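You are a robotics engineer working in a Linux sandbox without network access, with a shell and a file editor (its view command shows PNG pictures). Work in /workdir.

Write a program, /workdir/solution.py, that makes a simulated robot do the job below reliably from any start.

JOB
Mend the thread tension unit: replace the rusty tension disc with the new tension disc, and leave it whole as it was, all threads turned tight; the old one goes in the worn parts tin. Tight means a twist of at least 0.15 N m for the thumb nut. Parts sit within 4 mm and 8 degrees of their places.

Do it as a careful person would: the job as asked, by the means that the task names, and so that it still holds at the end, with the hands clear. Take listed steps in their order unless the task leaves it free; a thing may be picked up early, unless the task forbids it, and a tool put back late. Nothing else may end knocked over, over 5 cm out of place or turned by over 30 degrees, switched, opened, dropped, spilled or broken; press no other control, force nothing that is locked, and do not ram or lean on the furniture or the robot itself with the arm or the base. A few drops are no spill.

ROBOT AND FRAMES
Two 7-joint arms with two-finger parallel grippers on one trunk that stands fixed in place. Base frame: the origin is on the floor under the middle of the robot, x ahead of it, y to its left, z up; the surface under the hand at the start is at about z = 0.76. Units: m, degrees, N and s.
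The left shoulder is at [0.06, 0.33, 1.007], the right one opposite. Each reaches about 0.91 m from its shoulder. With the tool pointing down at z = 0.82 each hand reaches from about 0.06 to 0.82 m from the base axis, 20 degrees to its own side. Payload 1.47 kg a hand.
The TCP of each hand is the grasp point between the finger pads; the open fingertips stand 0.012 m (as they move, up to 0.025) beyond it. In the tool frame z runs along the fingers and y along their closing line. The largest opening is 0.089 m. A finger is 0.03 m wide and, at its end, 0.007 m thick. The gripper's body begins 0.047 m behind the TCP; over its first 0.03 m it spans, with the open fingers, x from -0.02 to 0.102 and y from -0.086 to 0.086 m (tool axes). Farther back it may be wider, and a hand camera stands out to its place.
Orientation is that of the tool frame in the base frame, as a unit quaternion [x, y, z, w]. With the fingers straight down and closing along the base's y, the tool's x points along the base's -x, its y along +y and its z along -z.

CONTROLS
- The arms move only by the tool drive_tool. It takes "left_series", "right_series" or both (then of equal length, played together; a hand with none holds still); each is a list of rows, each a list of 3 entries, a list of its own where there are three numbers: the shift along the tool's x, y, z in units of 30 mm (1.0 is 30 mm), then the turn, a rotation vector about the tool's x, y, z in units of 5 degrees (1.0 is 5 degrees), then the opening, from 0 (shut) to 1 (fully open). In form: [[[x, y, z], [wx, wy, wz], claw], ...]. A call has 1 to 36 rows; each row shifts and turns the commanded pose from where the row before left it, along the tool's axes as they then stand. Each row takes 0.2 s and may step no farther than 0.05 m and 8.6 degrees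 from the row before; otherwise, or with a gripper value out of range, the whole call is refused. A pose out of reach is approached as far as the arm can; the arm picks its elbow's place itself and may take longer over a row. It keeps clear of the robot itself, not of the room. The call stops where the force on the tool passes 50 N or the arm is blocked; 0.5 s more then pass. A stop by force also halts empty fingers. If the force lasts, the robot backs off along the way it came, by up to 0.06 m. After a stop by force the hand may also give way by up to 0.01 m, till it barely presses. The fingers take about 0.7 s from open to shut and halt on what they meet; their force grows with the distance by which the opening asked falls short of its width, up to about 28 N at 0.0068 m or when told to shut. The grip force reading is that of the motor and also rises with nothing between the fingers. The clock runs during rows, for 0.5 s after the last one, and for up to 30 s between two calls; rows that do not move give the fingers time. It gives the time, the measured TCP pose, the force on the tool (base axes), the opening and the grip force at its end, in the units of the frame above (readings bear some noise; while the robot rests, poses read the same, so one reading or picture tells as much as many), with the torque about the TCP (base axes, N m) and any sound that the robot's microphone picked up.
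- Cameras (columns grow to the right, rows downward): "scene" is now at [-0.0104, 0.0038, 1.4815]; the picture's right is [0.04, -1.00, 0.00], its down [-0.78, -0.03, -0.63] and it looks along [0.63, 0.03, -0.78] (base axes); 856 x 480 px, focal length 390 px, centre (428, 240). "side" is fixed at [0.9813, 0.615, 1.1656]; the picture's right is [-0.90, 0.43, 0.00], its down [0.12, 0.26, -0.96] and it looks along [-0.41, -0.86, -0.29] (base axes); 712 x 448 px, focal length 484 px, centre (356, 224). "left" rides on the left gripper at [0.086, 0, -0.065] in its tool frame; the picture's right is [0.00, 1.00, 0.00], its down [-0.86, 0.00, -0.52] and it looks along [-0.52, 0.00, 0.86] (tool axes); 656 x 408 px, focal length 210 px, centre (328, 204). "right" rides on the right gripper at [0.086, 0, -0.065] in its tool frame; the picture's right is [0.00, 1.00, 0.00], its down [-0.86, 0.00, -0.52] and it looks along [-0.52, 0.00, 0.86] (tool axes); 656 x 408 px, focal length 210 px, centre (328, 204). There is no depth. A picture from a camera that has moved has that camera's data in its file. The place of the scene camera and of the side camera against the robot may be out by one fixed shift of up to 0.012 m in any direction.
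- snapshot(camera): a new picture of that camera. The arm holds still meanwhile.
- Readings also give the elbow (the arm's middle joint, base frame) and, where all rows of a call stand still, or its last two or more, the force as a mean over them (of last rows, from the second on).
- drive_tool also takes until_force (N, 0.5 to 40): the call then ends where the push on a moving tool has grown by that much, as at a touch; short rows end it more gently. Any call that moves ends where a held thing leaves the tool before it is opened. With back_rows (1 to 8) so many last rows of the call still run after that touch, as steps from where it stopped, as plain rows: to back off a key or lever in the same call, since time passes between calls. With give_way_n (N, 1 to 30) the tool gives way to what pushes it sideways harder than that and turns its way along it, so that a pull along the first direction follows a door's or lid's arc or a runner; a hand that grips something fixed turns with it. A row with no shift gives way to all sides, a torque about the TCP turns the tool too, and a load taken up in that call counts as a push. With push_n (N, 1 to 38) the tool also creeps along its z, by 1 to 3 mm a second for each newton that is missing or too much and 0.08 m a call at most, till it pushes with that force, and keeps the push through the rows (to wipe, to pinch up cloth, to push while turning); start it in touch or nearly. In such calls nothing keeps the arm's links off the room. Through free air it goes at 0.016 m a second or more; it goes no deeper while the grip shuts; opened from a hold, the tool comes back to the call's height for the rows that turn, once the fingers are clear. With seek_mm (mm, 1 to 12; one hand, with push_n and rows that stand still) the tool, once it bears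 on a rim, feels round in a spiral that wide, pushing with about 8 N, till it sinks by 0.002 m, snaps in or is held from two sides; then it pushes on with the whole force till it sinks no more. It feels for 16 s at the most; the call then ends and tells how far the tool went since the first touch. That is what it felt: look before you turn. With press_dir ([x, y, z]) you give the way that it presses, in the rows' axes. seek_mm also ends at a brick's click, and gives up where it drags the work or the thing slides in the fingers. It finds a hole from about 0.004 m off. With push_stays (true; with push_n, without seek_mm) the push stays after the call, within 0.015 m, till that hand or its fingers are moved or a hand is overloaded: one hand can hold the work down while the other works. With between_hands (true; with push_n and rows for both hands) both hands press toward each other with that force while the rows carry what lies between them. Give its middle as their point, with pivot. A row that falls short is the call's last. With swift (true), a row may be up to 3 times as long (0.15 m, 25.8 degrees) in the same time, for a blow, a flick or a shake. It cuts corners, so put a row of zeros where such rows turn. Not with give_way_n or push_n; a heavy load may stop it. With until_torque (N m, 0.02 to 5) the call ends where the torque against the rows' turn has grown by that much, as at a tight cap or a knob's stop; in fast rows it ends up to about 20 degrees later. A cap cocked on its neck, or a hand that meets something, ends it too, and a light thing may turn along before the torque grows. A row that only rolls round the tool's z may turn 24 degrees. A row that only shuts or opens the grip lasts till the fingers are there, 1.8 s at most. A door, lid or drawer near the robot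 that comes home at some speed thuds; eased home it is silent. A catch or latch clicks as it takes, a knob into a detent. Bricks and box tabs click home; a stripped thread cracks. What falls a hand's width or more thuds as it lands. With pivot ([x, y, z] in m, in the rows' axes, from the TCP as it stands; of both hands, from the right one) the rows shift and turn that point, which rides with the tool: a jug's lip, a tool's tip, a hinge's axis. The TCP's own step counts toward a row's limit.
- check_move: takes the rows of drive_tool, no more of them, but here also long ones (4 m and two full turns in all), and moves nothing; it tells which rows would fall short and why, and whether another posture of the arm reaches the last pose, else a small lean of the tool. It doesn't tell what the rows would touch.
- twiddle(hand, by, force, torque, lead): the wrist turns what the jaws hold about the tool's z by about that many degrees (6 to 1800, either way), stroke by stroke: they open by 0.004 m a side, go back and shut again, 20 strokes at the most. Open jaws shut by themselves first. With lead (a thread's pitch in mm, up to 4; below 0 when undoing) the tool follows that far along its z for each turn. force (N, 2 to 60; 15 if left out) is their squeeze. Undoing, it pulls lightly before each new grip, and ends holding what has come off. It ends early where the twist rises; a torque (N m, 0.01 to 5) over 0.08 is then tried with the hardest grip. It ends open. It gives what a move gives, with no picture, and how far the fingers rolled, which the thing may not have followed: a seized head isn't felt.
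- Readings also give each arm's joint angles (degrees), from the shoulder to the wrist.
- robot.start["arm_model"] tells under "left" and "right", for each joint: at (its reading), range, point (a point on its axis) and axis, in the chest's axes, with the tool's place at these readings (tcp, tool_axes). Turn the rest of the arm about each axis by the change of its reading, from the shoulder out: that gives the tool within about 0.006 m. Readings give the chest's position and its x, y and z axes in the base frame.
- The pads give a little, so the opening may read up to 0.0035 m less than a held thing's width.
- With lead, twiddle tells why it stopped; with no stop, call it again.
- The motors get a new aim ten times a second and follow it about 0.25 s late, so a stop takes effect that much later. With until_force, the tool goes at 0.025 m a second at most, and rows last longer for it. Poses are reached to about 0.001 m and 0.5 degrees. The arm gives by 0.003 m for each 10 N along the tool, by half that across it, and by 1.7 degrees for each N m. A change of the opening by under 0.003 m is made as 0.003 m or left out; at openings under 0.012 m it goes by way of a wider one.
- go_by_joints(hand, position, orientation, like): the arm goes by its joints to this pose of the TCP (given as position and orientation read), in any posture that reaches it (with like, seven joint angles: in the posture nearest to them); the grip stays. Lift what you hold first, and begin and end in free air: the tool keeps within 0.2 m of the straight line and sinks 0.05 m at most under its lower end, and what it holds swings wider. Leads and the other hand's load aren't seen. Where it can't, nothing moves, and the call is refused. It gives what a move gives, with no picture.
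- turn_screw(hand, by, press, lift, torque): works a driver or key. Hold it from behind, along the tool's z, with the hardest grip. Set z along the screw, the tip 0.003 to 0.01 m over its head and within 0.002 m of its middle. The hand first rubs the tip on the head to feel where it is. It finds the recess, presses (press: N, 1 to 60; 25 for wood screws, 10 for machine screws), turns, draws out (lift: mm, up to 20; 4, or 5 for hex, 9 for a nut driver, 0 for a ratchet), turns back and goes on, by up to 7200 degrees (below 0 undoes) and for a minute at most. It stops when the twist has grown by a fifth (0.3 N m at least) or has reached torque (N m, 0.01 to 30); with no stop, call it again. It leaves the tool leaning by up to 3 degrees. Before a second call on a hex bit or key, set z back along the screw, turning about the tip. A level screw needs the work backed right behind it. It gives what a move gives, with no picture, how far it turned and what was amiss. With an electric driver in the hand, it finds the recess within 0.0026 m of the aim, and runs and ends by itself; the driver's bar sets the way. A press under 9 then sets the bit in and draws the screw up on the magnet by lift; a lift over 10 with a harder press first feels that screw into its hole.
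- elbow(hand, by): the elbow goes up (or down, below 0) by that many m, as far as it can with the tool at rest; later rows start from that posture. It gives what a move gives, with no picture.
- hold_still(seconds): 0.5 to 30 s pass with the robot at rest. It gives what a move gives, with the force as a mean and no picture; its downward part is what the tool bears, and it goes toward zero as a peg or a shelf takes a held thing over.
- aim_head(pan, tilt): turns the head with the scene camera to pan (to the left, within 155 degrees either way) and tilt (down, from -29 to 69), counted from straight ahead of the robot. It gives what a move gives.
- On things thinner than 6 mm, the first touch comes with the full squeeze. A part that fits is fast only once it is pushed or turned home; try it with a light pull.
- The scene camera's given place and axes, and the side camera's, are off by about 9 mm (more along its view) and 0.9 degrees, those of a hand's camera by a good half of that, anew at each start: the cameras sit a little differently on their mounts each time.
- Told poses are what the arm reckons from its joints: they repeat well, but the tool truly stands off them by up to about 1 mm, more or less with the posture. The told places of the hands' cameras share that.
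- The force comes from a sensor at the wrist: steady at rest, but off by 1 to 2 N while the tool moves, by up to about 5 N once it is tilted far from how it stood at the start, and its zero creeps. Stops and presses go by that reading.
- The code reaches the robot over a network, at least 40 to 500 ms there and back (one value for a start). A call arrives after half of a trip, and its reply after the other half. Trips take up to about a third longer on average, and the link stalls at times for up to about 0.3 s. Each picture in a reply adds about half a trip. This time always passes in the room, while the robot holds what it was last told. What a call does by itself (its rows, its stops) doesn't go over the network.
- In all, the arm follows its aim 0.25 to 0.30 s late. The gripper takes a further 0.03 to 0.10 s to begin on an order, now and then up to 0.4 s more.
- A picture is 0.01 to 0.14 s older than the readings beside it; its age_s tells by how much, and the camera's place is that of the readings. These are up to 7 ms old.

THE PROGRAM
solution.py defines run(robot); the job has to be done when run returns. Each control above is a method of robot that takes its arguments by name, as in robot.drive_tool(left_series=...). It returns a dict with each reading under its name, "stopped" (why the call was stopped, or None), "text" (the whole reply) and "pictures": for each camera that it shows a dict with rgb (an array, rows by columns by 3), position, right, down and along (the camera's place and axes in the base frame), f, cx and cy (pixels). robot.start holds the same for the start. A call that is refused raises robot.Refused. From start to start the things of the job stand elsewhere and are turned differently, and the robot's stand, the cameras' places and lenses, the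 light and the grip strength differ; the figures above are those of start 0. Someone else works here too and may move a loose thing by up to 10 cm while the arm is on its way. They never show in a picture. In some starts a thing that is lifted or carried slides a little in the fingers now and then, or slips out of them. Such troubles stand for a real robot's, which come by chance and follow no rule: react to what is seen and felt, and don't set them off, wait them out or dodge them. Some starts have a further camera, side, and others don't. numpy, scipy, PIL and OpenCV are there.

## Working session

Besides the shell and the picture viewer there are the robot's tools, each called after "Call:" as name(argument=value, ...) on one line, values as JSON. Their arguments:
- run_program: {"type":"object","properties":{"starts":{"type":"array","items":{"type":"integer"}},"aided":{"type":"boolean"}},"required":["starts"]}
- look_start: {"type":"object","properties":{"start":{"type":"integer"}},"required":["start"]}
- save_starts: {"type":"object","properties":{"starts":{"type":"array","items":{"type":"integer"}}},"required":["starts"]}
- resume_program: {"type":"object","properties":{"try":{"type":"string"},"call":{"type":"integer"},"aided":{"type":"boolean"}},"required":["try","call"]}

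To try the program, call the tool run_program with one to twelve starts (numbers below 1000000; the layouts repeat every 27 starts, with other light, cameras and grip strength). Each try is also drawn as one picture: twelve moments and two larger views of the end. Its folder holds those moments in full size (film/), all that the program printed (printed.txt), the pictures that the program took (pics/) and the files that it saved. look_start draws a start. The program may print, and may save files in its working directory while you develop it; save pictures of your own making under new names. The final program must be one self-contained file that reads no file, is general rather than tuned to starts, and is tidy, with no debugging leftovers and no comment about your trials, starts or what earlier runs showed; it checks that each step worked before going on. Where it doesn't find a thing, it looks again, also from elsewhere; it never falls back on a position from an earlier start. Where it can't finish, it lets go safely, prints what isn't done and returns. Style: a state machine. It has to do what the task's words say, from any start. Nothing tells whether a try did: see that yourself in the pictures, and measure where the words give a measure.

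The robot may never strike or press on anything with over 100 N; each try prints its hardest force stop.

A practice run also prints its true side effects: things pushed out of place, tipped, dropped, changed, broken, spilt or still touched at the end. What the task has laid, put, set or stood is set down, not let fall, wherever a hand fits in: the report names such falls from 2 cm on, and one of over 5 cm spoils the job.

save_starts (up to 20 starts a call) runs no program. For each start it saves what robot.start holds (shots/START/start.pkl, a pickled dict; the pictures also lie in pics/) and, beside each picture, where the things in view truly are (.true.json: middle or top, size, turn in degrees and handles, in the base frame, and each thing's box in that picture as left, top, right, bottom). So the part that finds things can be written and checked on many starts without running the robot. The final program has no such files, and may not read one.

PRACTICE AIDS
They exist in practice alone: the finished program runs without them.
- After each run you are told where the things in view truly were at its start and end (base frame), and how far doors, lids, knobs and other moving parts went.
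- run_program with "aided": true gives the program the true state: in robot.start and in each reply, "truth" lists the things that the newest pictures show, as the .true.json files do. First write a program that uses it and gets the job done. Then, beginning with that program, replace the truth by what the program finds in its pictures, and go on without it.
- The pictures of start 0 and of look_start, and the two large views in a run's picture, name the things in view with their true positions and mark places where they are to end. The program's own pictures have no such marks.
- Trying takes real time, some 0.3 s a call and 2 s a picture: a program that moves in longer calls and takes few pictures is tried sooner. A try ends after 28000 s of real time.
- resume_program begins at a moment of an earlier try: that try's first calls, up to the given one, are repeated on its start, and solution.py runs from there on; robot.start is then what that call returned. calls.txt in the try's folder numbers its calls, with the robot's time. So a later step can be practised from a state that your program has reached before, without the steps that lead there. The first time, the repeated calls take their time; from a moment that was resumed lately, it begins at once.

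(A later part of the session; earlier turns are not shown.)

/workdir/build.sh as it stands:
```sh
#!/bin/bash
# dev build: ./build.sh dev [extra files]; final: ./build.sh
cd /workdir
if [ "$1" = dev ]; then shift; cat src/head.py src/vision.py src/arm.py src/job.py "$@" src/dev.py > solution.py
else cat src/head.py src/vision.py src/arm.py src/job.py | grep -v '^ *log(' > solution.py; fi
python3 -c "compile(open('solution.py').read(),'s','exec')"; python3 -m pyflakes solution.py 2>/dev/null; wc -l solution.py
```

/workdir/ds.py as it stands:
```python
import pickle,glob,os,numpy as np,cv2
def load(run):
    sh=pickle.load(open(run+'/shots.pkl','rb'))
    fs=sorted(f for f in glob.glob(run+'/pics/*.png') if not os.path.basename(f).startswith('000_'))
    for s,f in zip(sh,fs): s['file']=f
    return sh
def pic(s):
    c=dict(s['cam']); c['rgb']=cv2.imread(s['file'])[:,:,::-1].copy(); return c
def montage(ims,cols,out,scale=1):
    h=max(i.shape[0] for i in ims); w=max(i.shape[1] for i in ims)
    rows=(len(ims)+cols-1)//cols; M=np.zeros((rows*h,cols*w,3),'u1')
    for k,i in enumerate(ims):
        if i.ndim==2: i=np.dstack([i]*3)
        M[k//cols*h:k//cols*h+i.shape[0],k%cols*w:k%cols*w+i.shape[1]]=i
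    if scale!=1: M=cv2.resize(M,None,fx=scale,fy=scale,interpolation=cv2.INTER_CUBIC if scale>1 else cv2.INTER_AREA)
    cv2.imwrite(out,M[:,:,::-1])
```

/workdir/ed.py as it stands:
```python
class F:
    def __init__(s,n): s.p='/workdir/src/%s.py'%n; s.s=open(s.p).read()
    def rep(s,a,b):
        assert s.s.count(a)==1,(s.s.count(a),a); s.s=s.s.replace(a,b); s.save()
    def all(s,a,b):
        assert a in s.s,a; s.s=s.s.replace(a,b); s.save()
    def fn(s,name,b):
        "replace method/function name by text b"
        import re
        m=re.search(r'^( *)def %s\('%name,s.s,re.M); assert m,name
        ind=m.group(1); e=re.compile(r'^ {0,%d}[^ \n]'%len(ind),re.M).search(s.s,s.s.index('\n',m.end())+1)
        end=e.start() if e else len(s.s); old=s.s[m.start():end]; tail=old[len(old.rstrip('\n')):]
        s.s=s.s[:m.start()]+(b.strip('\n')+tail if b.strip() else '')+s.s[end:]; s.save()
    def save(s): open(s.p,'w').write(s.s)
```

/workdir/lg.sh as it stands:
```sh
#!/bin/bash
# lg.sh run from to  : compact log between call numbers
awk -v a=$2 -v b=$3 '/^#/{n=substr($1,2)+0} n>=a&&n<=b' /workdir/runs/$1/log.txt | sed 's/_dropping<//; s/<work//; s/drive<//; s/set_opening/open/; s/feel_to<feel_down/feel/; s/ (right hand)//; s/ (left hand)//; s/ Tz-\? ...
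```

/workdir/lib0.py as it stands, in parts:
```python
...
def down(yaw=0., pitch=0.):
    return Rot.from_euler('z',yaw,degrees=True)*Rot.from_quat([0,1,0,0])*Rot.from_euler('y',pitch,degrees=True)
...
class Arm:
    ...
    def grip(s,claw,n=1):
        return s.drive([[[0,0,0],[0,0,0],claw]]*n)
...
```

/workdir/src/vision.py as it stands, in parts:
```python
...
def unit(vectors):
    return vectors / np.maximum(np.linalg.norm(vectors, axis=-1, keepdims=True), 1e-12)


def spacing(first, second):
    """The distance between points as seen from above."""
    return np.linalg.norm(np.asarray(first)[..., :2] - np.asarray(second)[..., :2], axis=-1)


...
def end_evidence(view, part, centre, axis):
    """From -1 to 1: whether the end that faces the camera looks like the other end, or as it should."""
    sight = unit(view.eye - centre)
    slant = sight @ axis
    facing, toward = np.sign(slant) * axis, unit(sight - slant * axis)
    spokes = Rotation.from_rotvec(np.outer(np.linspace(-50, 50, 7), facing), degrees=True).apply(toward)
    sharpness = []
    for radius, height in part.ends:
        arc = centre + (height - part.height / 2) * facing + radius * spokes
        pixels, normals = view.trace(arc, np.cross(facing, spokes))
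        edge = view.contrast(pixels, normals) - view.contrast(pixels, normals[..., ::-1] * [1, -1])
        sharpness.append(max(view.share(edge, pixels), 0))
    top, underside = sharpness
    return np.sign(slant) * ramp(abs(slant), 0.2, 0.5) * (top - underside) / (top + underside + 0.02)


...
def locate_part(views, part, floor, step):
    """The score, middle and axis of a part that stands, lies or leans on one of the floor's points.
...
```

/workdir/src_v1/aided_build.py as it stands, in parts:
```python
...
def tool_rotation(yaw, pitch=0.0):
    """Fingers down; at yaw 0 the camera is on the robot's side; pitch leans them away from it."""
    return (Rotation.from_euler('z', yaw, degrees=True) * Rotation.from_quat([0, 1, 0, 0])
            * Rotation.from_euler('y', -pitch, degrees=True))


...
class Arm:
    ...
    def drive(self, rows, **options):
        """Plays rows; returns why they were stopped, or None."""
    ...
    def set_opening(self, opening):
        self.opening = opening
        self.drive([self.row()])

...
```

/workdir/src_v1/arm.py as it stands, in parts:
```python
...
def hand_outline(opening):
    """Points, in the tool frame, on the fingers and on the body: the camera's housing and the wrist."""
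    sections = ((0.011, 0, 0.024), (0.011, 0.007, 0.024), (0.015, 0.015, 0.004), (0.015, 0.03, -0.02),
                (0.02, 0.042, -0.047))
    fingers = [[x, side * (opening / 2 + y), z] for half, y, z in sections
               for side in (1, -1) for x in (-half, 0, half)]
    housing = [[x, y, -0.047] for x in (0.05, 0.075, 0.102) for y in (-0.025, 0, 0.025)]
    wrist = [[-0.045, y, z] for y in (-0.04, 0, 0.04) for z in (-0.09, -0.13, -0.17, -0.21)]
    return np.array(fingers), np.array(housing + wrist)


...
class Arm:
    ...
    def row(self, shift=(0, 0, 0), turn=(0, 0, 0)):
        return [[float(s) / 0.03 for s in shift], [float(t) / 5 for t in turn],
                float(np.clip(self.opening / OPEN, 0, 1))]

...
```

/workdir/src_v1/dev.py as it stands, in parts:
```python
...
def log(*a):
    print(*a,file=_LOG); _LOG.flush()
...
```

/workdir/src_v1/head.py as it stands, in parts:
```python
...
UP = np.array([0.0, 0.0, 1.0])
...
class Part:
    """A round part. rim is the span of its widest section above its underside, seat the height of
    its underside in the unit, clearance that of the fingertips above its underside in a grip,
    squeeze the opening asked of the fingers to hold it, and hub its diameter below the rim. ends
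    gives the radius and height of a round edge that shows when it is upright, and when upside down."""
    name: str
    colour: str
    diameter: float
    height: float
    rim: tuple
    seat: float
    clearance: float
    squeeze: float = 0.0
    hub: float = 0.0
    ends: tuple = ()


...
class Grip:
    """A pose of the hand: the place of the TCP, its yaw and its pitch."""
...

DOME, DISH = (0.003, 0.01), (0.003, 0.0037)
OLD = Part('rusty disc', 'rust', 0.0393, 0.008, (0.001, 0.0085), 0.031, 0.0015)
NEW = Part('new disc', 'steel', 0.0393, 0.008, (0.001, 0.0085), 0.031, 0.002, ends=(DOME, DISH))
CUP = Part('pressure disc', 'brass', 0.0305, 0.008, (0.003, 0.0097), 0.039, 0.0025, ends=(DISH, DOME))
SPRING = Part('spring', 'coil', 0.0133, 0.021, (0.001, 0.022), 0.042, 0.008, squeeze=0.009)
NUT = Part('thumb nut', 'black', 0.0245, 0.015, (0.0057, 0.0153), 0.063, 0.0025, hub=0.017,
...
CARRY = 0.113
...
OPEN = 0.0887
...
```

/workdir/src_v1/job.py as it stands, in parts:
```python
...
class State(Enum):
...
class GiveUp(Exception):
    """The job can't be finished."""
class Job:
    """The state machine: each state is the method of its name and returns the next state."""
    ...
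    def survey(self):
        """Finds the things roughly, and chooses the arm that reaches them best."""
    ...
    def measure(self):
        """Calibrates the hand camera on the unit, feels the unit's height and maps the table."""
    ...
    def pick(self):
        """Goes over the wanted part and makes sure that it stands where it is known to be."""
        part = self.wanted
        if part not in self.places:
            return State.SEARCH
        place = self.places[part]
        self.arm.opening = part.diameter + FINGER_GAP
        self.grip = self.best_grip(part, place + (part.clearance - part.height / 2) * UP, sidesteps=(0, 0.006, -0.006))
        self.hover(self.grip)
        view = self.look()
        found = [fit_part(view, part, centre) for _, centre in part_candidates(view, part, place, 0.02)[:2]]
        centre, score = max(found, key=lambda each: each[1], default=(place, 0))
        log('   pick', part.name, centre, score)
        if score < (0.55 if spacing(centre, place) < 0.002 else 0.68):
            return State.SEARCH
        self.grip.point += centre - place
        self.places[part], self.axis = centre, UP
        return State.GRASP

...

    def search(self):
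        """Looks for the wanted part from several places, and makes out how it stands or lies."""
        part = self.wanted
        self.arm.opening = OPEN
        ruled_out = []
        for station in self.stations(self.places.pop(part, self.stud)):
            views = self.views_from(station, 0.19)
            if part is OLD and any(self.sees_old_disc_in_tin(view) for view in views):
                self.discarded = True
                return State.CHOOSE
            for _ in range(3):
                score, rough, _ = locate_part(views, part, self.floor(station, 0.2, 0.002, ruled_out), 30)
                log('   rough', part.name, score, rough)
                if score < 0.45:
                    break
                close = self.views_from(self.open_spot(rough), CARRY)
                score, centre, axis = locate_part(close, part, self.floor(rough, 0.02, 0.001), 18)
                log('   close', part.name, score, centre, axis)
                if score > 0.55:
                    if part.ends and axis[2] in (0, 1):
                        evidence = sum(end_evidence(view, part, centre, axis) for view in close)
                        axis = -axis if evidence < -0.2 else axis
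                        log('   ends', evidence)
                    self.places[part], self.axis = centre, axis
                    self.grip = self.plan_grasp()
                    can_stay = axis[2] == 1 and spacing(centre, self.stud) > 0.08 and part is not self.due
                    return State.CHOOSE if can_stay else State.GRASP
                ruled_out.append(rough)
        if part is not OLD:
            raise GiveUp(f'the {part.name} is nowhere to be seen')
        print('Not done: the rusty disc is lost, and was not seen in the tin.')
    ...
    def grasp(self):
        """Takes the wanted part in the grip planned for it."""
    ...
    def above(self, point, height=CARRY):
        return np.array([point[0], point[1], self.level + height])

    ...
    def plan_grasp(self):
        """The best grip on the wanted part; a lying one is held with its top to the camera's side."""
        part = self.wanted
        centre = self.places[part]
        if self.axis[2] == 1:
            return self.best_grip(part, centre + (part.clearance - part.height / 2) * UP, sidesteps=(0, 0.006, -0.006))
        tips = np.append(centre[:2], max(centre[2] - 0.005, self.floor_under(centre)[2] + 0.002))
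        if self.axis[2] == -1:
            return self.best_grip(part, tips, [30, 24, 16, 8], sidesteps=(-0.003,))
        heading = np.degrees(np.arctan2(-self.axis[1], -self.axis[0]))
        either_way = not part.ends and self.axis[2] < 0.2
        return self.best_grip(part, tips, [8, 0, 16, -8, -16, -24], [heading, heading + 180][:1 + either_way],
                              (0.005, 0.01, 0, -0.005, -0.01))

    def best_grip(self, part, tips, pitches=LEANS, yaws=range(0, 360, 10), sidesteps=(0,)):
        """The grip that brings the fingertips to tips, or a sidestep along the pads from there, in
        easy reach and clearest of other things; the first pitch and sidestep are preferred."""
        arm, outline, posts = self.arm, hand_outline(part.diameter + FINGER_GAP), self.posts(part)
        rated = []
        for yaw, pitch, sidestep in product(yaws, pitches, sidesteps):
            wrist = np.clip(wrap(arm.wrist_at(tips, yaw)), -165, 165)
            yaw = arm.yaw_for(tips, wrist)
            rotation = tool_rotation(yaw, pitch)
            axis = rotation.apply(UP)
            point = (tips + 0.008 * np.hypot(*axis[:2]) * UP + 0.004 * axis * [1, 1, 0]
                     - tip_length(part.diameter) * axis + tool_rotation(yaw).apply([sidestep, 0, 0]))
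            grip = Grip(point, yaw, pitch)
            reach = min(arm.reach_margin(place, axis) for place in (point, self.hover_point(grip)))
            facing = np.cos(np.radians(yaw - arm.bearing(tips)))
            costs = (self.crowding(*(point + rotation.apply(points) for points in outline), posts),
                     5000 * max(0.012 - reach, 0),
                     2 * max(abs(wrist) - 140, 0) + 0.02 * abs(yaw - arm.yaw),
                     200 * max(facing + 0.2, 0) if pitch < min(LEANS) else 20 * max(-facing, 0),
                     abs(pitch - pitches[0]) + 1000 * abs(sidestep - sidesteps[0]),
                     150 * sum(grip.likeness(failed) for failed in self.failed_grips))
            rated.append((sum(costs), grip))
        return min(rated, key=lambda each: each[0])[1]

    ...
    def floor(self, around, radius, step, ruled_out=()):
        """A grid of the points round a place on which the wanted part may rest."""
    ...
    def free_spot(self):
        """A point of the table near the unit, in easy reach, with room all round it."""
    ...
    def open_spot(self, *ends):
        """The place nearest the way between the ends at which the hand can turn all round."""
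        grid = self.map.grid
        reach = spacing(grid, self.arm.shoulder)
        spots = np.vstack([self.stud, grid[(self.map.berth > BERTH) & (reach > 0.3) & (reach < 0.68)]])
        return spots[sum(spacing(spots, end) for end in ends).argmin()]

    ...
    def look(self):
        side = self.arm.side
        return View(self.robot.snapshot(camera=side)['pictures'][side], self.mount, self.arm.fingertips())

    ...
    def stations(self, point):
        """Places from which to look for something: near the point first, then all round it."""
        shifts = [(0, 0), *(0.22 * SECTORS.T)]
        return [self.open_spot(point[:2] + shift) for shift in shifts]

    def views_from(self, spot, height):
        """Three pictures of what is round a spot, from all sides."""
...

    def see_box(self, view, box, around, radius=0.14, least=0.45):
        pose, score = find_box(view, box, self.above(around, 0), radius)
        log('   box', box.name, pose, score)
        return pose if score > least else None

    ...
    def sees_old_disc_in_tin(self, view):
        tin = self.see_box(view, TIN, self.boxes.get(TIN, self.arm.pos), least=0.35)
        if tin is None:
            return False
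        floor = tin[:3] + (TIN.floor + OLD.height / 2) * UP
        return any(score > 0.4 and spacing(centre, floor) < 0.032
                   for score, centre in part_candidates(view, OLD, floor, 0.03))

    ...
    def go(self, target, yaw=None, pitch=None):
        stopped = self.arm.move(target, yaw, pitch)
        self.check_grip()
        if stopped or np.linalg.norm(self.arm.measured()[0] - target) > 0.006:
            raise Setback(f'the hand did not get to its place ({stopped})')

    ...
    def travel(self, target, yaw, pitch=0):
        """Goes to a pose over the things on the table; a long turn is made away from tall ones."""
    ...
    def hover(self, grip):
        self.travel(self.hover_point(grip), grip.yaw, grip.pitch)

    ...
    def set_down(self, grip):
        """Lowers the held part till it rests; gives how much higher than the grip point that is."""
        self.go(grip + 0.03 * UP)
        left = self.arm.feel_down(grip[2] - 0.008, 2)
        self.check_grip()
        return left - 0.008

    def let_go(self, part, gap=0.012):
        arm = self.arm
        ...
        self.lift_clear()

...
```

```bash
cd /workdir && python3 - <<'E'
from ed import *
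f=F('head')
f.rep('''    gives the radius and height of a round edge that shows when it is upright, and when upside down."""''',
'''    gives a round edge that shows when it is upright, and one that shows when it is upside down, by
    radius and height; a radius below 0 stands for the edge's far side."""''')
f.rep("DOME, DISH = (0.003, 0.01), (0.003, 0.0037)\n","")
f.rep("ends=(DOME, DISH))","ends=((0.003, 0.01), (-0.018, 0.0037)))")
f.rep("0.039, 0.0025, ends=(DISH, DOME))","0.039, 0.0025,\n           ends=((-0.0135, 0.0037), (0.003, 0.01)))")
f=F('vision')
f.rep('''    sight = unit(view.eye - centre)
    slant''','''    if not part.ends:
        return 0.0
    sight = unit(view.eye - centre)
    slant''')
f=F('job')
f.rep('''        if score < (0.55 if spacing(centre, place) < 0.002 else 0.68):
''','''        if score < (0.55 if spacing(centre, place) < 0.002 else 0.68) or end_evidence(view, part, centre, UP) < -0.1:
''')
f.rep("log('   pick', part.name, centre, score)","log('   pick', part.name, centre, score, end_evidence(view, part, centre, UP))")
f.fn('search','''
    def search(self):
        """Looks for the wanted part from several places, and makes out how it stands or lies."""
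        part = self.wanted
        self.arm.opening = OPEN
        ruled_out = []
        for station in self.stations(self.places.pop(part, self.stud)):
            views = self.views_from(station, 0.19)
            if part is OLD and any(self.sees_old_disc_in_tin(view) for view in views):
                self.discarded = True
                return State.CHOOSE
            score, centre, axis = self.examine(views, station, ruled_out)
            if score > 0.47:
                self.places[part], self.axis = centre, axis
                self.grip = self.plan_grasp()
                can_stay = axis[2] == 1 and spacing(centre, self.stud) > 0.08 and part is not self.due
                return State.CHOOSE if can_stay else State.GRASP
        if part is not OLD:
            raise GiveUp(f'the {part.name} is nowhere to be seen')
        print('Not done: the rusty disc is lost, and was not seen in the tin.')
        self.discarded = True
        return State.CHOOSE
''')
f.rep('''    def see_box(self, view''','''    def examine(self, views, station, ruled_out):
        """Looks closely at what may be the wanted part in these views; gives the likeliest one's score,
        middle and axis. Places where the part surely isn't are added to ruled_out."""
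        part, best, seen = self.wanted, (0.0, None, None), []
        while len(seen) < 3 and best[0] < 0.55:
            score, rough, _ = locate_part(views, part, self.floor(station, 0.2, 0.002, ruled_out + seen), 30)
            log('   rough', part.name, score, rough)
            if score < 0.42:
                break
            close = self.views_from(self.open_spot(rough), CARRY)
            score, centre, axis = locate_part(close, part, self.floor(rough, 0.02, 0.001), 18)
            log('   close', part.name, score, centre, axis)
            if score > best[0]:
                evidence = sum(end_evidence(view, part, centre, axis) for view in close)
                log('   ends', evidence)
                best = (score, centre, -axis if axis[2] in (0, 1) and evidence < -0.2 else axis)
            seen.append(rough)
            ruled_out += [rough] * int(score < 0.44)
        return best

    def see_box(self, view''')
E
cat > src/tip_test.py <<'E'

VARIANTS=[(-55,-0.003,5,None,0.014),(-55,-0.003,5,0.002,0.014),(-62,-0.003,10,None,0.012),(-48,-0.006,8,0.002,0.018),(-55,-0.006,8,0.003,0.014),(-70,-0.001,8,0.002,0.01)]
def _work(self):
    self.survey(); self.measure(); arm=self.arm; part=NEW; self.wanted=NEW
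    def truth():
        self.look(); t=self.robot.full['new']; return np.array(t['centre']),t['tilt']
    self.travel(self.above(self.open_spot(self.places[NEW]),0.16),arm.yaw)
    def flip(end,side,push,loose,drag):
        c,t=truth(); self.places[part]=c; self.wanted=part
        self.grip=self.best_grip(part,self.above(c,0.002),[30],sidesteps=(side,))
        self.axis=-UP; self.grasp()
        spot=self.free_spot(); grip=self.best_grip(part,spot+part.clearance*UP,[end])
        self.hover(Grip(grip.point,grip.yaw,0)); self.go(arm.pos,pitch=end); self.set_down(grip.point)
        if drag:
            if loose: arm.set_opening(part.diameter-loose)
            back=arm.rot.inv().apply(tool_rotation(arm.yaw).apply([-drag/6,0,0]))
            arm.drive([arm.row()]*2+[arm.row(back)]*6,push_n=push,press_dir=arm.rot.inv().apply(-UP).tolist())
        self.held=None; self.let_go(part); self.travel(self.above(spot,0.15),arm.yaw)
        return truth()[1]
    for v in VARIANTS:
        for _ in range(3):
            try:
                if truth()[1]<90: log('   MAKE',flip(-70,-0.005,0,0,0))
                if truth()[1]>90: log('   RESULT',v,flip(*v)); break
            except Setback as e:
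                log('   SETBACK',v,e); self.held=None; self.let_go(part); self.travel(self.above(self.open_spot(arm.pos),0.17),arm.yaw)
Job.work=_work
E
./build.sh dev src/tip_test.py
```

```text
1561 solution.py
```

Call:
run_program(starts=[47,40], aided=true)

```text
start 47: the program ran to its end; ended at 333 s after 189 calls; force stops 0; side effects: none; picture: runs/026_start47/film.png
truly, at the start (base frame, m): tension block middle [0.559, -0.028, 0.796], turned -78.0 degrees; new tension disc middle [0.536, -0.146, 0.764], turned 112.0 degrees; brass pressure disc middle [0.559, -0.028, 0.803], turned -78.0 degrees; tension spring middle [0.559, -0.028, 0.812], turned -78.0 degrees; thumb nut middle [0.559, -0.028, 0.83], turned -78.0 degrees; rusty tension disc middle [0.559, -0.028, 0.795], turned -78.0 degrees; worn parts tin top [0.529, 0.178, 0.764], turned -77.0 degrees; worn parts tin middle [0.529, 0.178, 0.771], turned -77.0 degrees; felt offcut middle [0.638, 0.19, 0.765], turned -20.0 degrees; scrap tray middle [0.65, 0.19, 0.775], turned -90.0 degrees
truly, at the end (base frame, m): tension block middle [0.559, -0.028, 0.796], turned -78.0 degrees; new tension disc middle [0.635, -0.095, 0.764], turned -147.0 degrees; brass pressure disc middle [0.559, -0.028, 0.803], turned -78.0 degrees; tension spring middle [0.559, -0.028, 0.812], turned -78.0 degrees; thumb nut middle [0.559, -0.028, 0.83], turned -78.0 degrees; rusty tension disc middle [0.559, -0.028, 0.795], turned -78.0 degrees; worn parts tin top [0.529, 0.178, 0.764], turned -77.0 degrees; power switch middle [0.805, -0.139, 0.796], slid to 0.0 (shut 0.0, open 0.022); stitch pattern dial middle [0.844, -0.149, 0.895], turned to -60.0 degrees (shut -60.0, open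 60.0); stitch length dial middle [0.844, -0.149, 0.978], turned to -20.0 degrees (shut -60.0, open 60.0); speed slider middle [0.845, 0.0, 0.983], slid to 0.0 (shut 0.0, open 0.04); accessory drawer middle [0.842, -0.01, 0.788], slid to 0.0 (shut 0.0, open 0.065); felt patch middle [0.77, -0.315, 0.761], turned -85.0 degrees; sewing machine middle [0.9, -0.02, 0.927], turned -90.0 degrees; presser foot lever middle [0.87, 0.062, 0.909], turned to -0.0 degrees (shut 0.0, open 55.0); bobbin cover middle [0.823, 0.11, 0.829], slid to 0.0 (shut 0.0, open 0.034)
truly, parts that move: stitch length dial turns from -60 (shut) to 60 (open) degrees: -20 at the start, -20 to -20 on the way, -20 at the end; handwheel turns from 0 (shut) to 360 (open) degrees: -0 at the start, -0 to -0 on the way, -0 at the end; stitch pattern dial turns from -60 (shut) to 60 (open) degrees: -60 at the start, -60 to -60 on the way, -60 at the end; power switch slides from 0 (shut) to 22 (open) mm: 0 at the start, 0 to 0 on the way, 0 at the end; speed slider slides from 0 (shut) to 40 (open) mm: 0 at the start, 0 to 0 on the way, 0 at the end; accessory drawer slides from 0 (shut) to 65 (open) mm: 0 at the start, 0 to 0 on the way, 0 at the end; bobbin cover slides from 0 (shut) to 34 (open) mm: 0 at the start, 0 to 0 on the way, 0 at the end; presser foot lever turns from 0 (shut) to 55 (open) degrees: -0 at the start, -0 to -0 on the way, -0 at the end
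The tension unit is mended.

start 40: the program ran to its end; ended at 341 s after 212 calls; force stops 0; side effects: none; picture: runs/026_start40/film.png
truly, at the start (base frame, m): tension block middle [0.578, -0.062, 0.796], turned -116.0 degrees; new tension disc middle [0.587, -0.29, 0.764], turned -94.0 degrees; brass pressure disc middle [0.578, -0.062, 0.803], turned -116.0 degrees; tension spring middle [0.578, -0.062, 0.812], turned -116.0 degrees; thumb nut middle [0.578, -0.062, 0.83], turned -116.0 degrees; rusty tension disc middle [0.578, -0.062, 0.795], turned -116.0 degrees; worn parts tin top [0.577, 0.083, 0.764], turned -116.0 degrees; worn parts tin middle [0.577, 0.083, 0.771], turned -116.0 degrees
truly, at the end (base frame, m): tension block middle [0.578, -0.062, 0.796], turned -116.0 degrees; new tension disc middle [0.674, -0.157, 0.764], turned 73.0 degrees; brass pressure disc middle [0.578, -0.062, 0.803], turned -116.0 degrees; tension spring middle [0.578, -0.062, 0.812], turned -116.0 degrees; thumb nut middle [0.578, -0.062, 0.83], turned -116.0 degrees; rusty tension disc middle [0.578, -0.062, 0.795], turned -116.0 degrees; worn parts tin top [0.577, 0.083, 0.764], turned -116.0 degrees; power switch middle [0.855, -0.239, 0.796], slid to 0.0 (shut 0.0, open 0.022); accessory drawer middle [0.892, -0.11, 0.788], slid to 0.0 (shut 0.0, open 0.065); presser foot lever middle [0.92, -0.038, 0.909], turned to -0.0 degrees (shut 0.0, open 55.0); sewing machine middle [0.95, -0.12, 0.927], turned -90.0 degrees; felt offcut middle [0.712, 0.056, 0.765], turned 50.0 degrees; bobbin cover middle [0.873, 0.01, 0.829], slid to 0.0 (shut 0.0, open 0.034); bobbin winder lever middle [0.937, -0.208, 1.043], slid to -0.0 (shut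 0.0, open 0.02); start stop button middle [0.9, 0.017, 0.942], slid to -0.0 (shut 0.0, open 0.003); reverse button middle [0.9, 0.017, 0.978], slid to -0.0 (shut 0.0, open 0.003)
truly, parts that move: stitch length dial turns from -60 (shut) to 60 (open) degrees: -20 at the start, -20 to -20 on the way, -20 at the end; stitch pattern dial turns from -60 (shut) to 60 (open) degrees: -60 at the start, -60 to -60 on the way, -60 at the end; bobbin winder shaft turns from 0 (shut) to 360 (open) degrees: 0 at the start, 0 to 0 on the way, 0 at the end; bobbin winder lever slides from 0 (shut) to 20 (open) mm: -0 at the start, -0 to -0 on the way, -0 at the end; handwheel turns from 0 (shut) to 360 (open) degrees: -0 at the start, -0 to -0 on the way, -0 at the end; power switch slides from 0 (shut) to 22 (open) mm: 0 at the start, 0 to 0 on the way, 0 at the end; reverse button slides from 0 (shut) to 3 (open) mm: -0 at the start, -0 to -0 on the way, -0 at the end; start stop button slides from 0 (shut) to 3 (open) mm: -0 at the start, -0 to -0 on the way, -0 at the end
The tension unit is mended.
```

```bash
cd /workdir && for s in 47 40; do grep -E 'MAKE|RESULT|SETBACK' runs/026_start$s/log.txt | cut -c1-150; grep -E '^#[0-9]+ [0-9]+s drive<flip<' runs/026_start$s/log.txt | cut -c1-230; done; ./lg.sh 026_start47 38 56 200
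```

```text
   MAKE 180
   RESULT (-55, -0.003, 5, None, 0.014) 180
   RESULT (-55, -0.003, 5, 0.002, 0.014) 180
   RESULT (-62, -0.003, 10, None, 0.012) 0
   MAKE 180
   RESULT (-48, -0.006, 8, 0.002, 0.018) 180
   RESULT (-55, -0.006, 8, 0.003, 0.014) 180
   SETBACK (-70, -0.001, 8, 0.002, 0.01) the new disc is not in the fingers
   RESULT (-70, -0.001, 8, 0.002, 0.01) 180
#53 96s drive<flip<_work r [630.9, -160.8, 787.6] ln-0.0,47.3 yw-90 j-133 F[-1.3, 1.6, 4.0] Tz-0.11 w40.0/28  new[631, -136, 780] y-179 t90
#74 132s drive<flip<_work r [630.8, -160.3, 786.1] ln-0.0,47.2 yw-90 j-132 F[-1.5, 3.1, 5.3] Tz-0.12 w39.2/6  new[631, -136, 780] y-10 t83
#93 166s drive<flip<_work r [605.6, -148.1, 785.3] ln44.1,25.2 yw-150 j-77 F[-0.9, -0.9, 6.6] Tz0.03 w38.4/28  new[630, -134, 779] y113 t62
#130 235s drive<flip<_work r [605.8, -147.5, 787.1] ln37.5,21.6 yw-150 j-69 F[4.1, 2.3, 7.6] Tz-0.01 w40.0/8  new[626, -135, 780] y-160 t105
#151 272s drive<flip<_work r [632.3, -159.2, 786.2] ln-0.1,47.1 yw-90 j-129 F[-1.3, 3.7, 7.0] Tz-0.17 w38.8/6  new[632, -135, 780] y1 t94
#183 324s drive<flip<_work r [631.2, -156.5, 782.8] ln-0.2,53.6 yw-89 j-135 F[-1.5, 5.5, 8.4] Tz-0.30 w37.6/0  
   MAKE 180
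   RESULT (-55, -0.003, 5, None, 0.014) 180
   RESULT (-55, -0.003, 5, 0.002, 0.014) 180
   SETBACK (-62, -0.003, 10, None, 0.012) the new disc is not in the fingers
   SETBACK (-62, -0.003, 10, None, 0.012) the hand did not get to its place (None)
   SETBACK (-62, -0.003, 10, None, 0.012) the new disc is not in the fingers
   RESULT (-48, -0.006, 8, 0.002, 0.018) 180
   RESULT (-55, -0.006, 8, 0.003, 0.014) 180
   SETBACK (-70, -0.001, 8, 0.002, 0.01) the hand did not get to its place (None)
   SETBACK (-70, -0.001, 8, 0.002, 0.01) the hand did not get to its place (None)
   MAKE 180
   SETBACK (-70, -0.001, 8, 0.002, 0.01) the new disc is not in the fingers
#53 94s drive<flip<_work r [663.1, -167.3, 787.9] ln23.9,40.8 yw-120 j-138 F[0.7, 1.2, 3.6] Tz-0.01 w39.9/28  new[675, -147, 780] y-30 t90
#74 130s drive<flip<_work r [663.9, -166.2, 786.1] ln23.7,40.9 yw-120 j-138 F[1.6, 2.6, 4.6] Tz-0.08 w38.0/0  
#133 220s drive<flip<_work r [662.4, -167.7, 787.0] ln21.4,37.1 yw-120 j-88 F[1.9, 3.5, 7.8] Tz-0.09 w39.9/8  new[674, -148, 780] y145 t98
#154 254s drive<flip<_work r [663.9, -165.1, 785.8] ln23.8,41.1 yw-120 j-97 F[2.2, 3.7, 7.5] Tz-0.12 w38.9/7  new[676, -144, 780] y-44 t94
#38 68s move<go<lift_clear<let_go r [631.6, -153.4, 873.5] ln0.1,-0.2 yw-90 j-76 F[0.3, -0.2, 0.0] w51.2/0  
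#39 69s move<go<travel<flip r [630.4, -132.8, 910.6] ln0.1,-0.2 yw-90 j-74 F[-0.1, -0.1, -0.2] w51.2/0  
#40 snap 8 right look<truth<flip<_work 
   MAKE 180
#41 snap 9 right look<truth<_work 
#42 snap 10 right look<truth<flip<_work 
#43 72s move<go<travel<hover r [634.2, -203.5, 874.1] ln-5.2,28.1 yw100 j57 F[-0.5, 0.2, -0.5] w54.4/0  
#44 74s move<go<grasp<flip r [626.5, -154.9, 822.4] ln-5.1,28.1 yw100 j57 F[-0.6, 0.1, -0.3] w54.4/0  
#45 76s feel_to<descend<grasp<flip r [626.3, -154.0, 787.1] ln-5.0,28.1 yw100 j54 F[-0.7, 0.0, -0.1] w54.4/0  
#46 78s open<grasp<flip<_work r [626.7, -154.5, 788.7] ln-5.0,28.0 yw100 j54 F[-0.5, -0.1, 2.0] w40.0/28  
#47 80s lift<rise<lift_clear<grasp r [625.8, -154.8, 873.6] ln-5.0,28.0 yw100 j61 F[-0.7, 0.0, -0.6] w40.0/28  new[625, -149, 849] y69 t180
#48 86s move<go<travel<hover r [630.6, -149.9, 873.0] ln0.2,0.0 yw-90 j-76 F[0.4, 0.1, -0.7] w40.0/28  new[630, -143, 849] y-124 t150
#49 89s move<go<flip<_work r [631.1, -150.1, 872.9] ln0.1,46.8 yw-90 j-125 F[-1.0, -0.3, -0.8] Tz-0.11 w40.0/28  new[631, -126, 865] y-171 t95
#50 90s move<go<set_down<flip r [630.7, -149.5, 811.8] ln0.0,47.0 yw-90 j-131 F[-1.0, -0.4, -0.5] Tz-0.12 w40.0/28  new[631, -126, 804] y-172 t95
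#51 93s feel<set_down<flip r [630.7, -149.5, 788.2] ln0.0,47.0 yw-90 j-132 F[-0.7, -0.4, 0.0] Tz-0.10 w40.0/27 STOP 8: force new[631, -126, 780] y-172 t95
#52 94s feel<set_down<flip r [630.8, -149.5, 788.2] ln0.0,47.0 yw-90 j-132 F[-0.6, -0.3, 0.2] Tz-0.11 w40.0/28 STOP 2: force new[631, -125, 780] y-172 t95
#53 96s flip<_work r [630.9, -160.8, 787.6] ln-0.0,47.3 yw-90 j-133 F[-1.3, 1.6, 4.0] Tz-0.11 w40.0/28  new[631, -136, 780] y-179 t90
#54 97s open<let_go<flip<_work r [630.8, -160.8, 787.5] ln-0.0,47.3 yw-90 j-133 F[-0.9, 0.1, -0.7] Tz-0.11 w51.6/0  new[624, -115, 764] y-104 t180
#55 99s lift<rise<lift_clear<let_go r [630.5, -163.4, 870.7] ln-0.1,47.0 yw-90 j-126 F[-0.9, -0.2, -0.3] Tz-0.11 w51.6/0  
#56 102s move<go<lift_clear<let_go r [631.0, -163.5, 871.0] ln0.2,-0.0 yw-90 j-77 F[0.1, 0.0, -0.1] w51.6/0  
```

```bash
cd /workdir && cat t_plan.py; python3 - <<'E'
from ed import *
f=F('job')
f.rep('''            point = (tips + 0.008 * np.hypot(*axis[:2]) * UP + 0.004 * axis * [1, 1, 0]
''','''            point = (tips + 0.012 * np.hypot(*axis[:2]) * UP + 0.016 * axis * [1, 1, 0]
''')
f.rep('''(0.005, 0.01, 0, -0.005, -0.01))''','''(0.007, 0.011, 0.002, -0.003, -0.008))''')
f.rep('''        """The grip that brings the fingertips to tips, or a sidestep along the pads from there, in
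        easy reach and clearest of other things; the first pitch and sidestep are preferred."""''',
'''        """The grip that brings the fingertips to tips, or a sidestep along the pads from there, in
        easy reach and clearest of other things; the first pitch and sidestep are preferred. Leaning
        fingers take the part near their lower corner, which has to stay off the table."""''')
f=F('arm')
f.rep("((0.011, 0, 0.024), (0.011, 0.007, 0.024)","((0.015, 0, 0.024), (0.015, 0.007, 0.024)")
E
cat > src/tip_test.py <<'E'

VARIANTS=[(35,-75,0.0),(35,-72,0.0),(33,-75,0.002),(36,-78,0.0),(32,-73,0.0),(35,-75,0.003)]
def _work(self):
    self.survey(); self.measure(); arm=self.arm; part=NEW; self.wanted=NEW
    def truth():
        self.look(); t=self.robot.full['new']; return np.array(t['centre']),t['tilt']
    self.travel(self.above(self.open_spot(self.places[NEW]),0.16),arm.yaw)
    def flip(start,end,side):
        c,t=truth(); self.places[part]=c; self.wanted=part
        self.grip=self.best_grip(part,self.above(c,0.002),[start],sidesteps=(side,))
        self.axis=-UP; self.grasp()
        spot=self.free_spot(); grip=self.best_grip(part,spot+part.clearance*UP,[end])
        self.hover(Grip(grip.point,grip.yaw,0)); self.go(arm.pos,pitch=end); self.set_down(grip.point)
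        self.held=None; self.let_go(part); self.travel(self.above(spot,0.15),arm.yaw)
        return truth()[1]
    for v in VARIANTS:
        for _ in range(3):
            try:
                if truth()[1]<90: log('   MAKE',flip(30,-70,0))
                if truth()[1]>90: log('   RESULT',v,flip(*v)); break
            except Setback as e:
                log('   SETBACK',v,e); self.held=None; self.let_go(part); self.travel(self.above(self.open_spot(arm.pos),0.17),arm.yaw)
Job.work=_work
E
./build.sh dev src/tip_test.py; grep -B3 'SETBACK.*did not get' runs/026_start40/log.txt | cut -c1-260
```

```text
"offline: plan discard and new-disc grips on every layout"
import sys,pickle,glob,os,time
sys.path.insert(0,'/workdir')
from ds import *
exec(''.join(open('/workdir/src/%s.py'%n).read() for n in ('head','vision','arm','job')))
log=lambda *a:None
seen=set()
for r in sorted(glob.glob('runs/01[378]*')+glob.glob('runs/02[12]*')):
    s=int(r.split('start')[1])
    if not os.path.exists(r+'/shots.pkl') or s%27 in seen: continue
    sh=load(r)
    class R:
        start=pickle.load(open('shots/%d/start.pkl'%(s if s<40 else s%27),'rb')); Refused=KeyError
    job=Job(R); job.park=lambda a:None; job.head_views=lambda:[View(pic(sh[0]))]
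    try: job.survey()
    except GiveUp: continue
    seen.add(s%27); T={}
    for y in sh[:8]: T={**y['truth'],**T}
    ov,rough=job.overview; shift=np.r_[T['blk']['centre'][:2],TABLE]-rough[:3]; ov.eye=ov.eye+shift
    job.boxes={BLOCK:rough+[*shift,0],TIN:job.boxes[TIN]+[*shift,0]}; job.places={NEW:job.places[NEW]+shift}; job.map=TableMap(ov,job.stud)
    tin=job.boxes[TIN]; t=time.time()
    g=job.best_grip(OLD,job.above(tin,TIN.floor+OLD.clearance),yaws=np.degrees(tin[3])+np.r_[70:111:10,250:291:10])
    job.wanted=NEW; h=job.plan_grasp(); t=time.time()-t
    f=lambda g,p:'pitch %d wrist %d reach %d cost %.0f'%(g.pitch,job.arm.wrist_at(g.point,g.yaw),1000*job.arm.reach_margin(g.point,tool_rotation(g.yaw,g.pitch).apply(UP)),job.crowding(*(g.point+tool_rotation(g.yaw,g.pitch).apply(e) for e in hand_outline(p.diameter+FINGER_GAP)),p))
    print(s%27,job.arm.side[0],'tin: off %d'%((g.yaw-np.degrees(tin[3]))%180-90),f(g,OLD),'| new:',f(h,NEW),'%.1fs'%t,flush=True)
1558 solution.py
#98 160s drive<set_opening<grasp<flip<_work r [693.2, -125.2, 788.5] ln-4.8,28.3 yw100 j66 F[0.7, 0.2, 2.9] Tz0.01 w39.3/27  
#99 161s drive<lift<rise<lift_clear<grasp r [692.5, -125.4, 872.3] ln-5.0,28.3 yw100 j70 F[-0.1, 0.1, -0.7] Tz0.00 w39.3/27  new[692, -119, 848] y-180 t180
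#100 164s drive<move<go<travel<hover r [686.3, -135.5, 871.5] ln-16.9,13.5 yw142 j49 F[0.1, 0.3, -0.7] Tz0.01 w39.3/27 right hand out of reach, approached as far as the arm can: row 8 (row 8: the arm is stretched; short by 0.001 m and 6.0 degrees) new[684, -13
   SETBACK (-62, -0.003, 10, None, 0.012) the hand did not get to its place (None)
--
#167 271s drive<set_opening<grasp<flip<_work r [687.9, -137.4, 788.7] ln-5.2,28.1 yw100 j72 F[0.0, 0.1, 2.5] Tz0.01 w39.3/28  new[687, -129, 764] y-103 t179
#168 272s drive<lift<rise<lift_clear<grasp r [686.6, -138.0, 872.2] ln-5.2,28.1 yw100 j76 F[-0.1, 0.0, -0.3] Tz-0.01 w39.3/27  new[685, -129, 847] y-103 t179
#169 275s drive<move<go<travel<hover r [682.3, -144.9, 871.8] ln-17.9,11.4 yw147 j47 F[-0.2, 0.2, -0.3] Tz0.00 w39.3/28 right hand out of reach, approached as far as the arm can: row 9 (row 9: the arm is stretched; short by 0.002 m and 6.0 degrees) new[678, -1
   SETBACK (-70, -0.001, 8, 0.002, 0.01) the hand did not get to its place (None)
--
#177 287s drive<set_opening<grasp<flip<_work r [688.5, -162.1, 789.1] ln-4.8,28.2 yw100 j71 F[-0.3, -1.2, 4.5] Tz0.01 w39.3/28  new[687, -155, 764] y37 t1
#178 289s drive<lift<rise<lift_clear<grasp r [687.8, -161.3, 871.3] ln-4.9,28.2 yw100 j76 F[-0.2, -0.1, -0.6] Tz-0.01 w38.9/26  new[686, -154, 846] y36 t2
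#179 291s drive<move<go<travel<hover r [683.1, -162.5, 871.6] ln-17.8,9.3 yw153 j40 F[-0.4, 0.2, -0.8] Tz0.02 w38.9/27 right hand out of reach, approached as far as the arm can: row 10 (row 10: the arm is stretched; short by 0.001 m and 6.0 degrees) new[680, -
   SETBACK (-70, -0.001, 8, 0.002, 0.01) the hand did not get to its place (None)
```

Call:
run_program(starts=[47,40], aided=true)

```text
start 47: the program ran to its end; ended at 338 s after 196 calls; force stops 0; side effects: none; picture: runs/027_start47/film.png
truly, at the start (base frame, m): tension block middle [0.559, -0.028, 0.796], turned -78.0 degrees; new tension disc middle [0.536, -0.146, 0.764], turned 112.0 degrees; brass pressure disc middle [0.559, -0.028, 0.803], turned -78.0 degrees; tension spring middle [0.559, -0.028, 0.812], turned -78.0 degrees; thumb nut middle [0.559, -0.028, 0.83], turned -78.0 degrees; rusty tension disc middle [0.559, -0.028, 0.795], turned -78.0 degrees; worn parts tin top [0.529, 0.178, 0.764], turned -77.0 degrees; worn parts tin middle [0.529, 0.178, 0.771], turned -77.0 degrees; felt offcut middle [0.638, 0.19, 0.765], turned -20.0 degrees; scrap tray middle [0.65, 0.19, 0.775], turned -90.0 degrees
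truly, at the end (base frame, m): tension block middle [0.559, -0.028, 0.796], turned -78.0 degrees; new tension disc middle [0.632, -0.085, 0.764], turned -106.0 degrees; brass pressure disc middle [0.559, -0.028, 0.803], turned -78.0 degrees; tension spring middle [0.559, -0.028, 0.812], turned -78.0 degrees; thumb nut middle [0.559, -0.028, 0.83], turned -78.0 degrees; rusty tension disc middle [0.559, -0.028, 0.795], turned -78.0 degrees; worn parts tin top [0.529, 0.178, 0.764], turned -77.0 degrees; power switch middle [0.805, -0.139, 0.796], slid to 0.0 (shut 0.0, open 0.022); stitch pattern dial middle [0.844, -0.149, 0.895], turned to -60.0 degrees (shut -60.0, open 60.0); stitch length dial middle [0.844, -0.149, 0.978], turned to -20.0 degrees (shut -60.0, open 60.0); speed slider middle [0.845, 0.0, 0.983], slid to 0.0 (shut 0.0, open 0.04); accessory drawer middle [0.842, -0.01, 0.788], slid to 0.0 (shut 0.0, open 0.065); felt patch middle [0.77, -0.315, 0.761], turned -85.0 degrees; sewing machine middle [0.9, -0.02, 0.927], turned -90.0 degrees; presser foot lever middle [0.87, 0.062, 0.909], turned to -0.0 degrees (shut 0.0, open 55.0); bobbin cover middle [0.823, 0.11, 0.829], slid to 0.0 (shut 0.0, open 0.034)
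truly, parts that move: stitch length dial turns from -60 (shut) to 60 (open) degrees: -20 at the start, -20 to -20 on the way, -20 at the end; handwheel turns from 0 (shut) to 360 (open) degrees: -0 at the start, -0 to -0 on the way, -0 at the end; stitch pattern dial turns from -60 (shut) to 60 (open) degrees: -60 at the start, -60 to -60 on the way, -60 at the end; power switch slides from 0 (shut) to 22 (open) mm: 0 at the start, 0 to 0 on the way, 0 at the end; speed slider slides from 0 (shut) to 40 (open) mm: 0 at the start, 0 to 0 on the way, 0 at the end; accessory drawer slides from 0 (shut) to 65 (open) mm: 0 at the start, 0 to 0 on the way, 0 at the end; bobbin cover slides from 0 (shut) to 34 (open) mm: 0 at the start, 0 to 0 on the way, 0 at the end; presser foot lever turns from 0 (shut) to 55 (open) degrees: -0 at the start, -0 to -0 on the way, -0 at the end
The tension unit is mended.

start 40: the program ran to its end; ended at 433 s after 277 calls; force stops 3, the hardest at 50 N; side effects: none; picture: runs/027_start40/film.png
truly, at the start (base frame, m): tension block middle [0.578, -0.062, 0.796], turned -116.0 degrees; new tension disc middle [0.587, -0.29, 0.764], turned -94.0 degrees; brass pressure disc middle [0.578, -0.062, 0.803], turned -116.0 degrees; tension spring middle [0.578, -0.062, 0.812], turned -116.0 degrees; thumb nut middle [0.578, -0.062, 0.83], turned -116.0 degrees; rusty tension disc middle [0.578, -0.062, 0.795], turned -116.0 degrees; worn parts tin top [0.577, 0.083, 0.764], turned -116.0 degrees; worn parts tin middle [0.577, 0.083, 0.771], turned -116.0 degrees
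truly, at the end (base frame, m): tension block middle [0.575, -0.059, 0.796], turned -118.0 degrees; new tension disc middle [0.667, -0.132, 0.764], turned -111.0 degrees; brass pressure disc middle [0.575, -0.059, 0.803], turned -118.0 degrees; tension spring middle [0.575, -0.059, 0.812], turned -118.0 degrees; thumb nut middle [0.575, -0.059, 0.83], turned -116.0 degrees; rusty tension disc middle [0.575, -0.059, 0.795], turned -118.0 degrees; worn parts tin top [0.577, 0.083, 0.764], turned -116.0 degrees; felt offcut middle [0.712, 0.056, 0.765], turned 50.0 degrees; stitch pattern dial middle [0.894, -0.249, 0.895], turned to -60.0 degrees (shut -60.0, open 60.0); accessory drawer middle [0.892, -0.11, 0.788], slid to 0.0 (shut 0.0, open 0.065); bobbin cover middle [0.873, 0.01, 0.829], slid to 0.0 (shut 0.0, open 0.034); presser foot lever middle [0.92, -0.038, 0.909], turned to -0.0 degrees (shut 0.0, open 55.0); scrap tray middle [0.7, 0.09, 0.775], turned -90.0 degrees; felt offcut middle [0.688, 0.09, 0.765], turned -20.0 degrees; start stop button middle [0.9, 0.017, 0.942], slid to -0.0 (shut 0.0, open 0.003); worn parts tin middle [0.577, 0.083, 0.771], turned -116.0 degrees
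truly, parts that move: stitch length dial turns from -60 (shut) to 60 (open) degrees: -20 at the start, -20 to -20 on the way, -20 at the end; stitch pattern dial turns from -60 (shut) to 60 (open) degrees: -60 at the start, -60 to -60 on the way, -60 at the end; bobbin winder shaft turns from 0 (shut) to 360 (open) degrees: 0 at the start, 0 to 0 on the way, 0 at the end; bobbin winder lever slides from 0 (shut) to 20 (open) mm: -0 at the start, -0 to -0 on the way, -0 at the end; handwheel turns from 0 (shut) to 360 (open) degrees: -0 at the start, -0 to -0 on the way, -0 at the end; power switch slides from 0 (shut) to 22 (open) mm: 0 at the start, 0 to 0 on the way, 0 at the end; reverse button slides from 0 (shut) to 3 (open) mm: -0 at the start, -0 to -0 on the way, -0 at the end; start stop button slides from 0 (shut) to 3 (open) mm: -0 at the start, -0 to -0 on the way, -0 at the end
The tension unit is mended.
```

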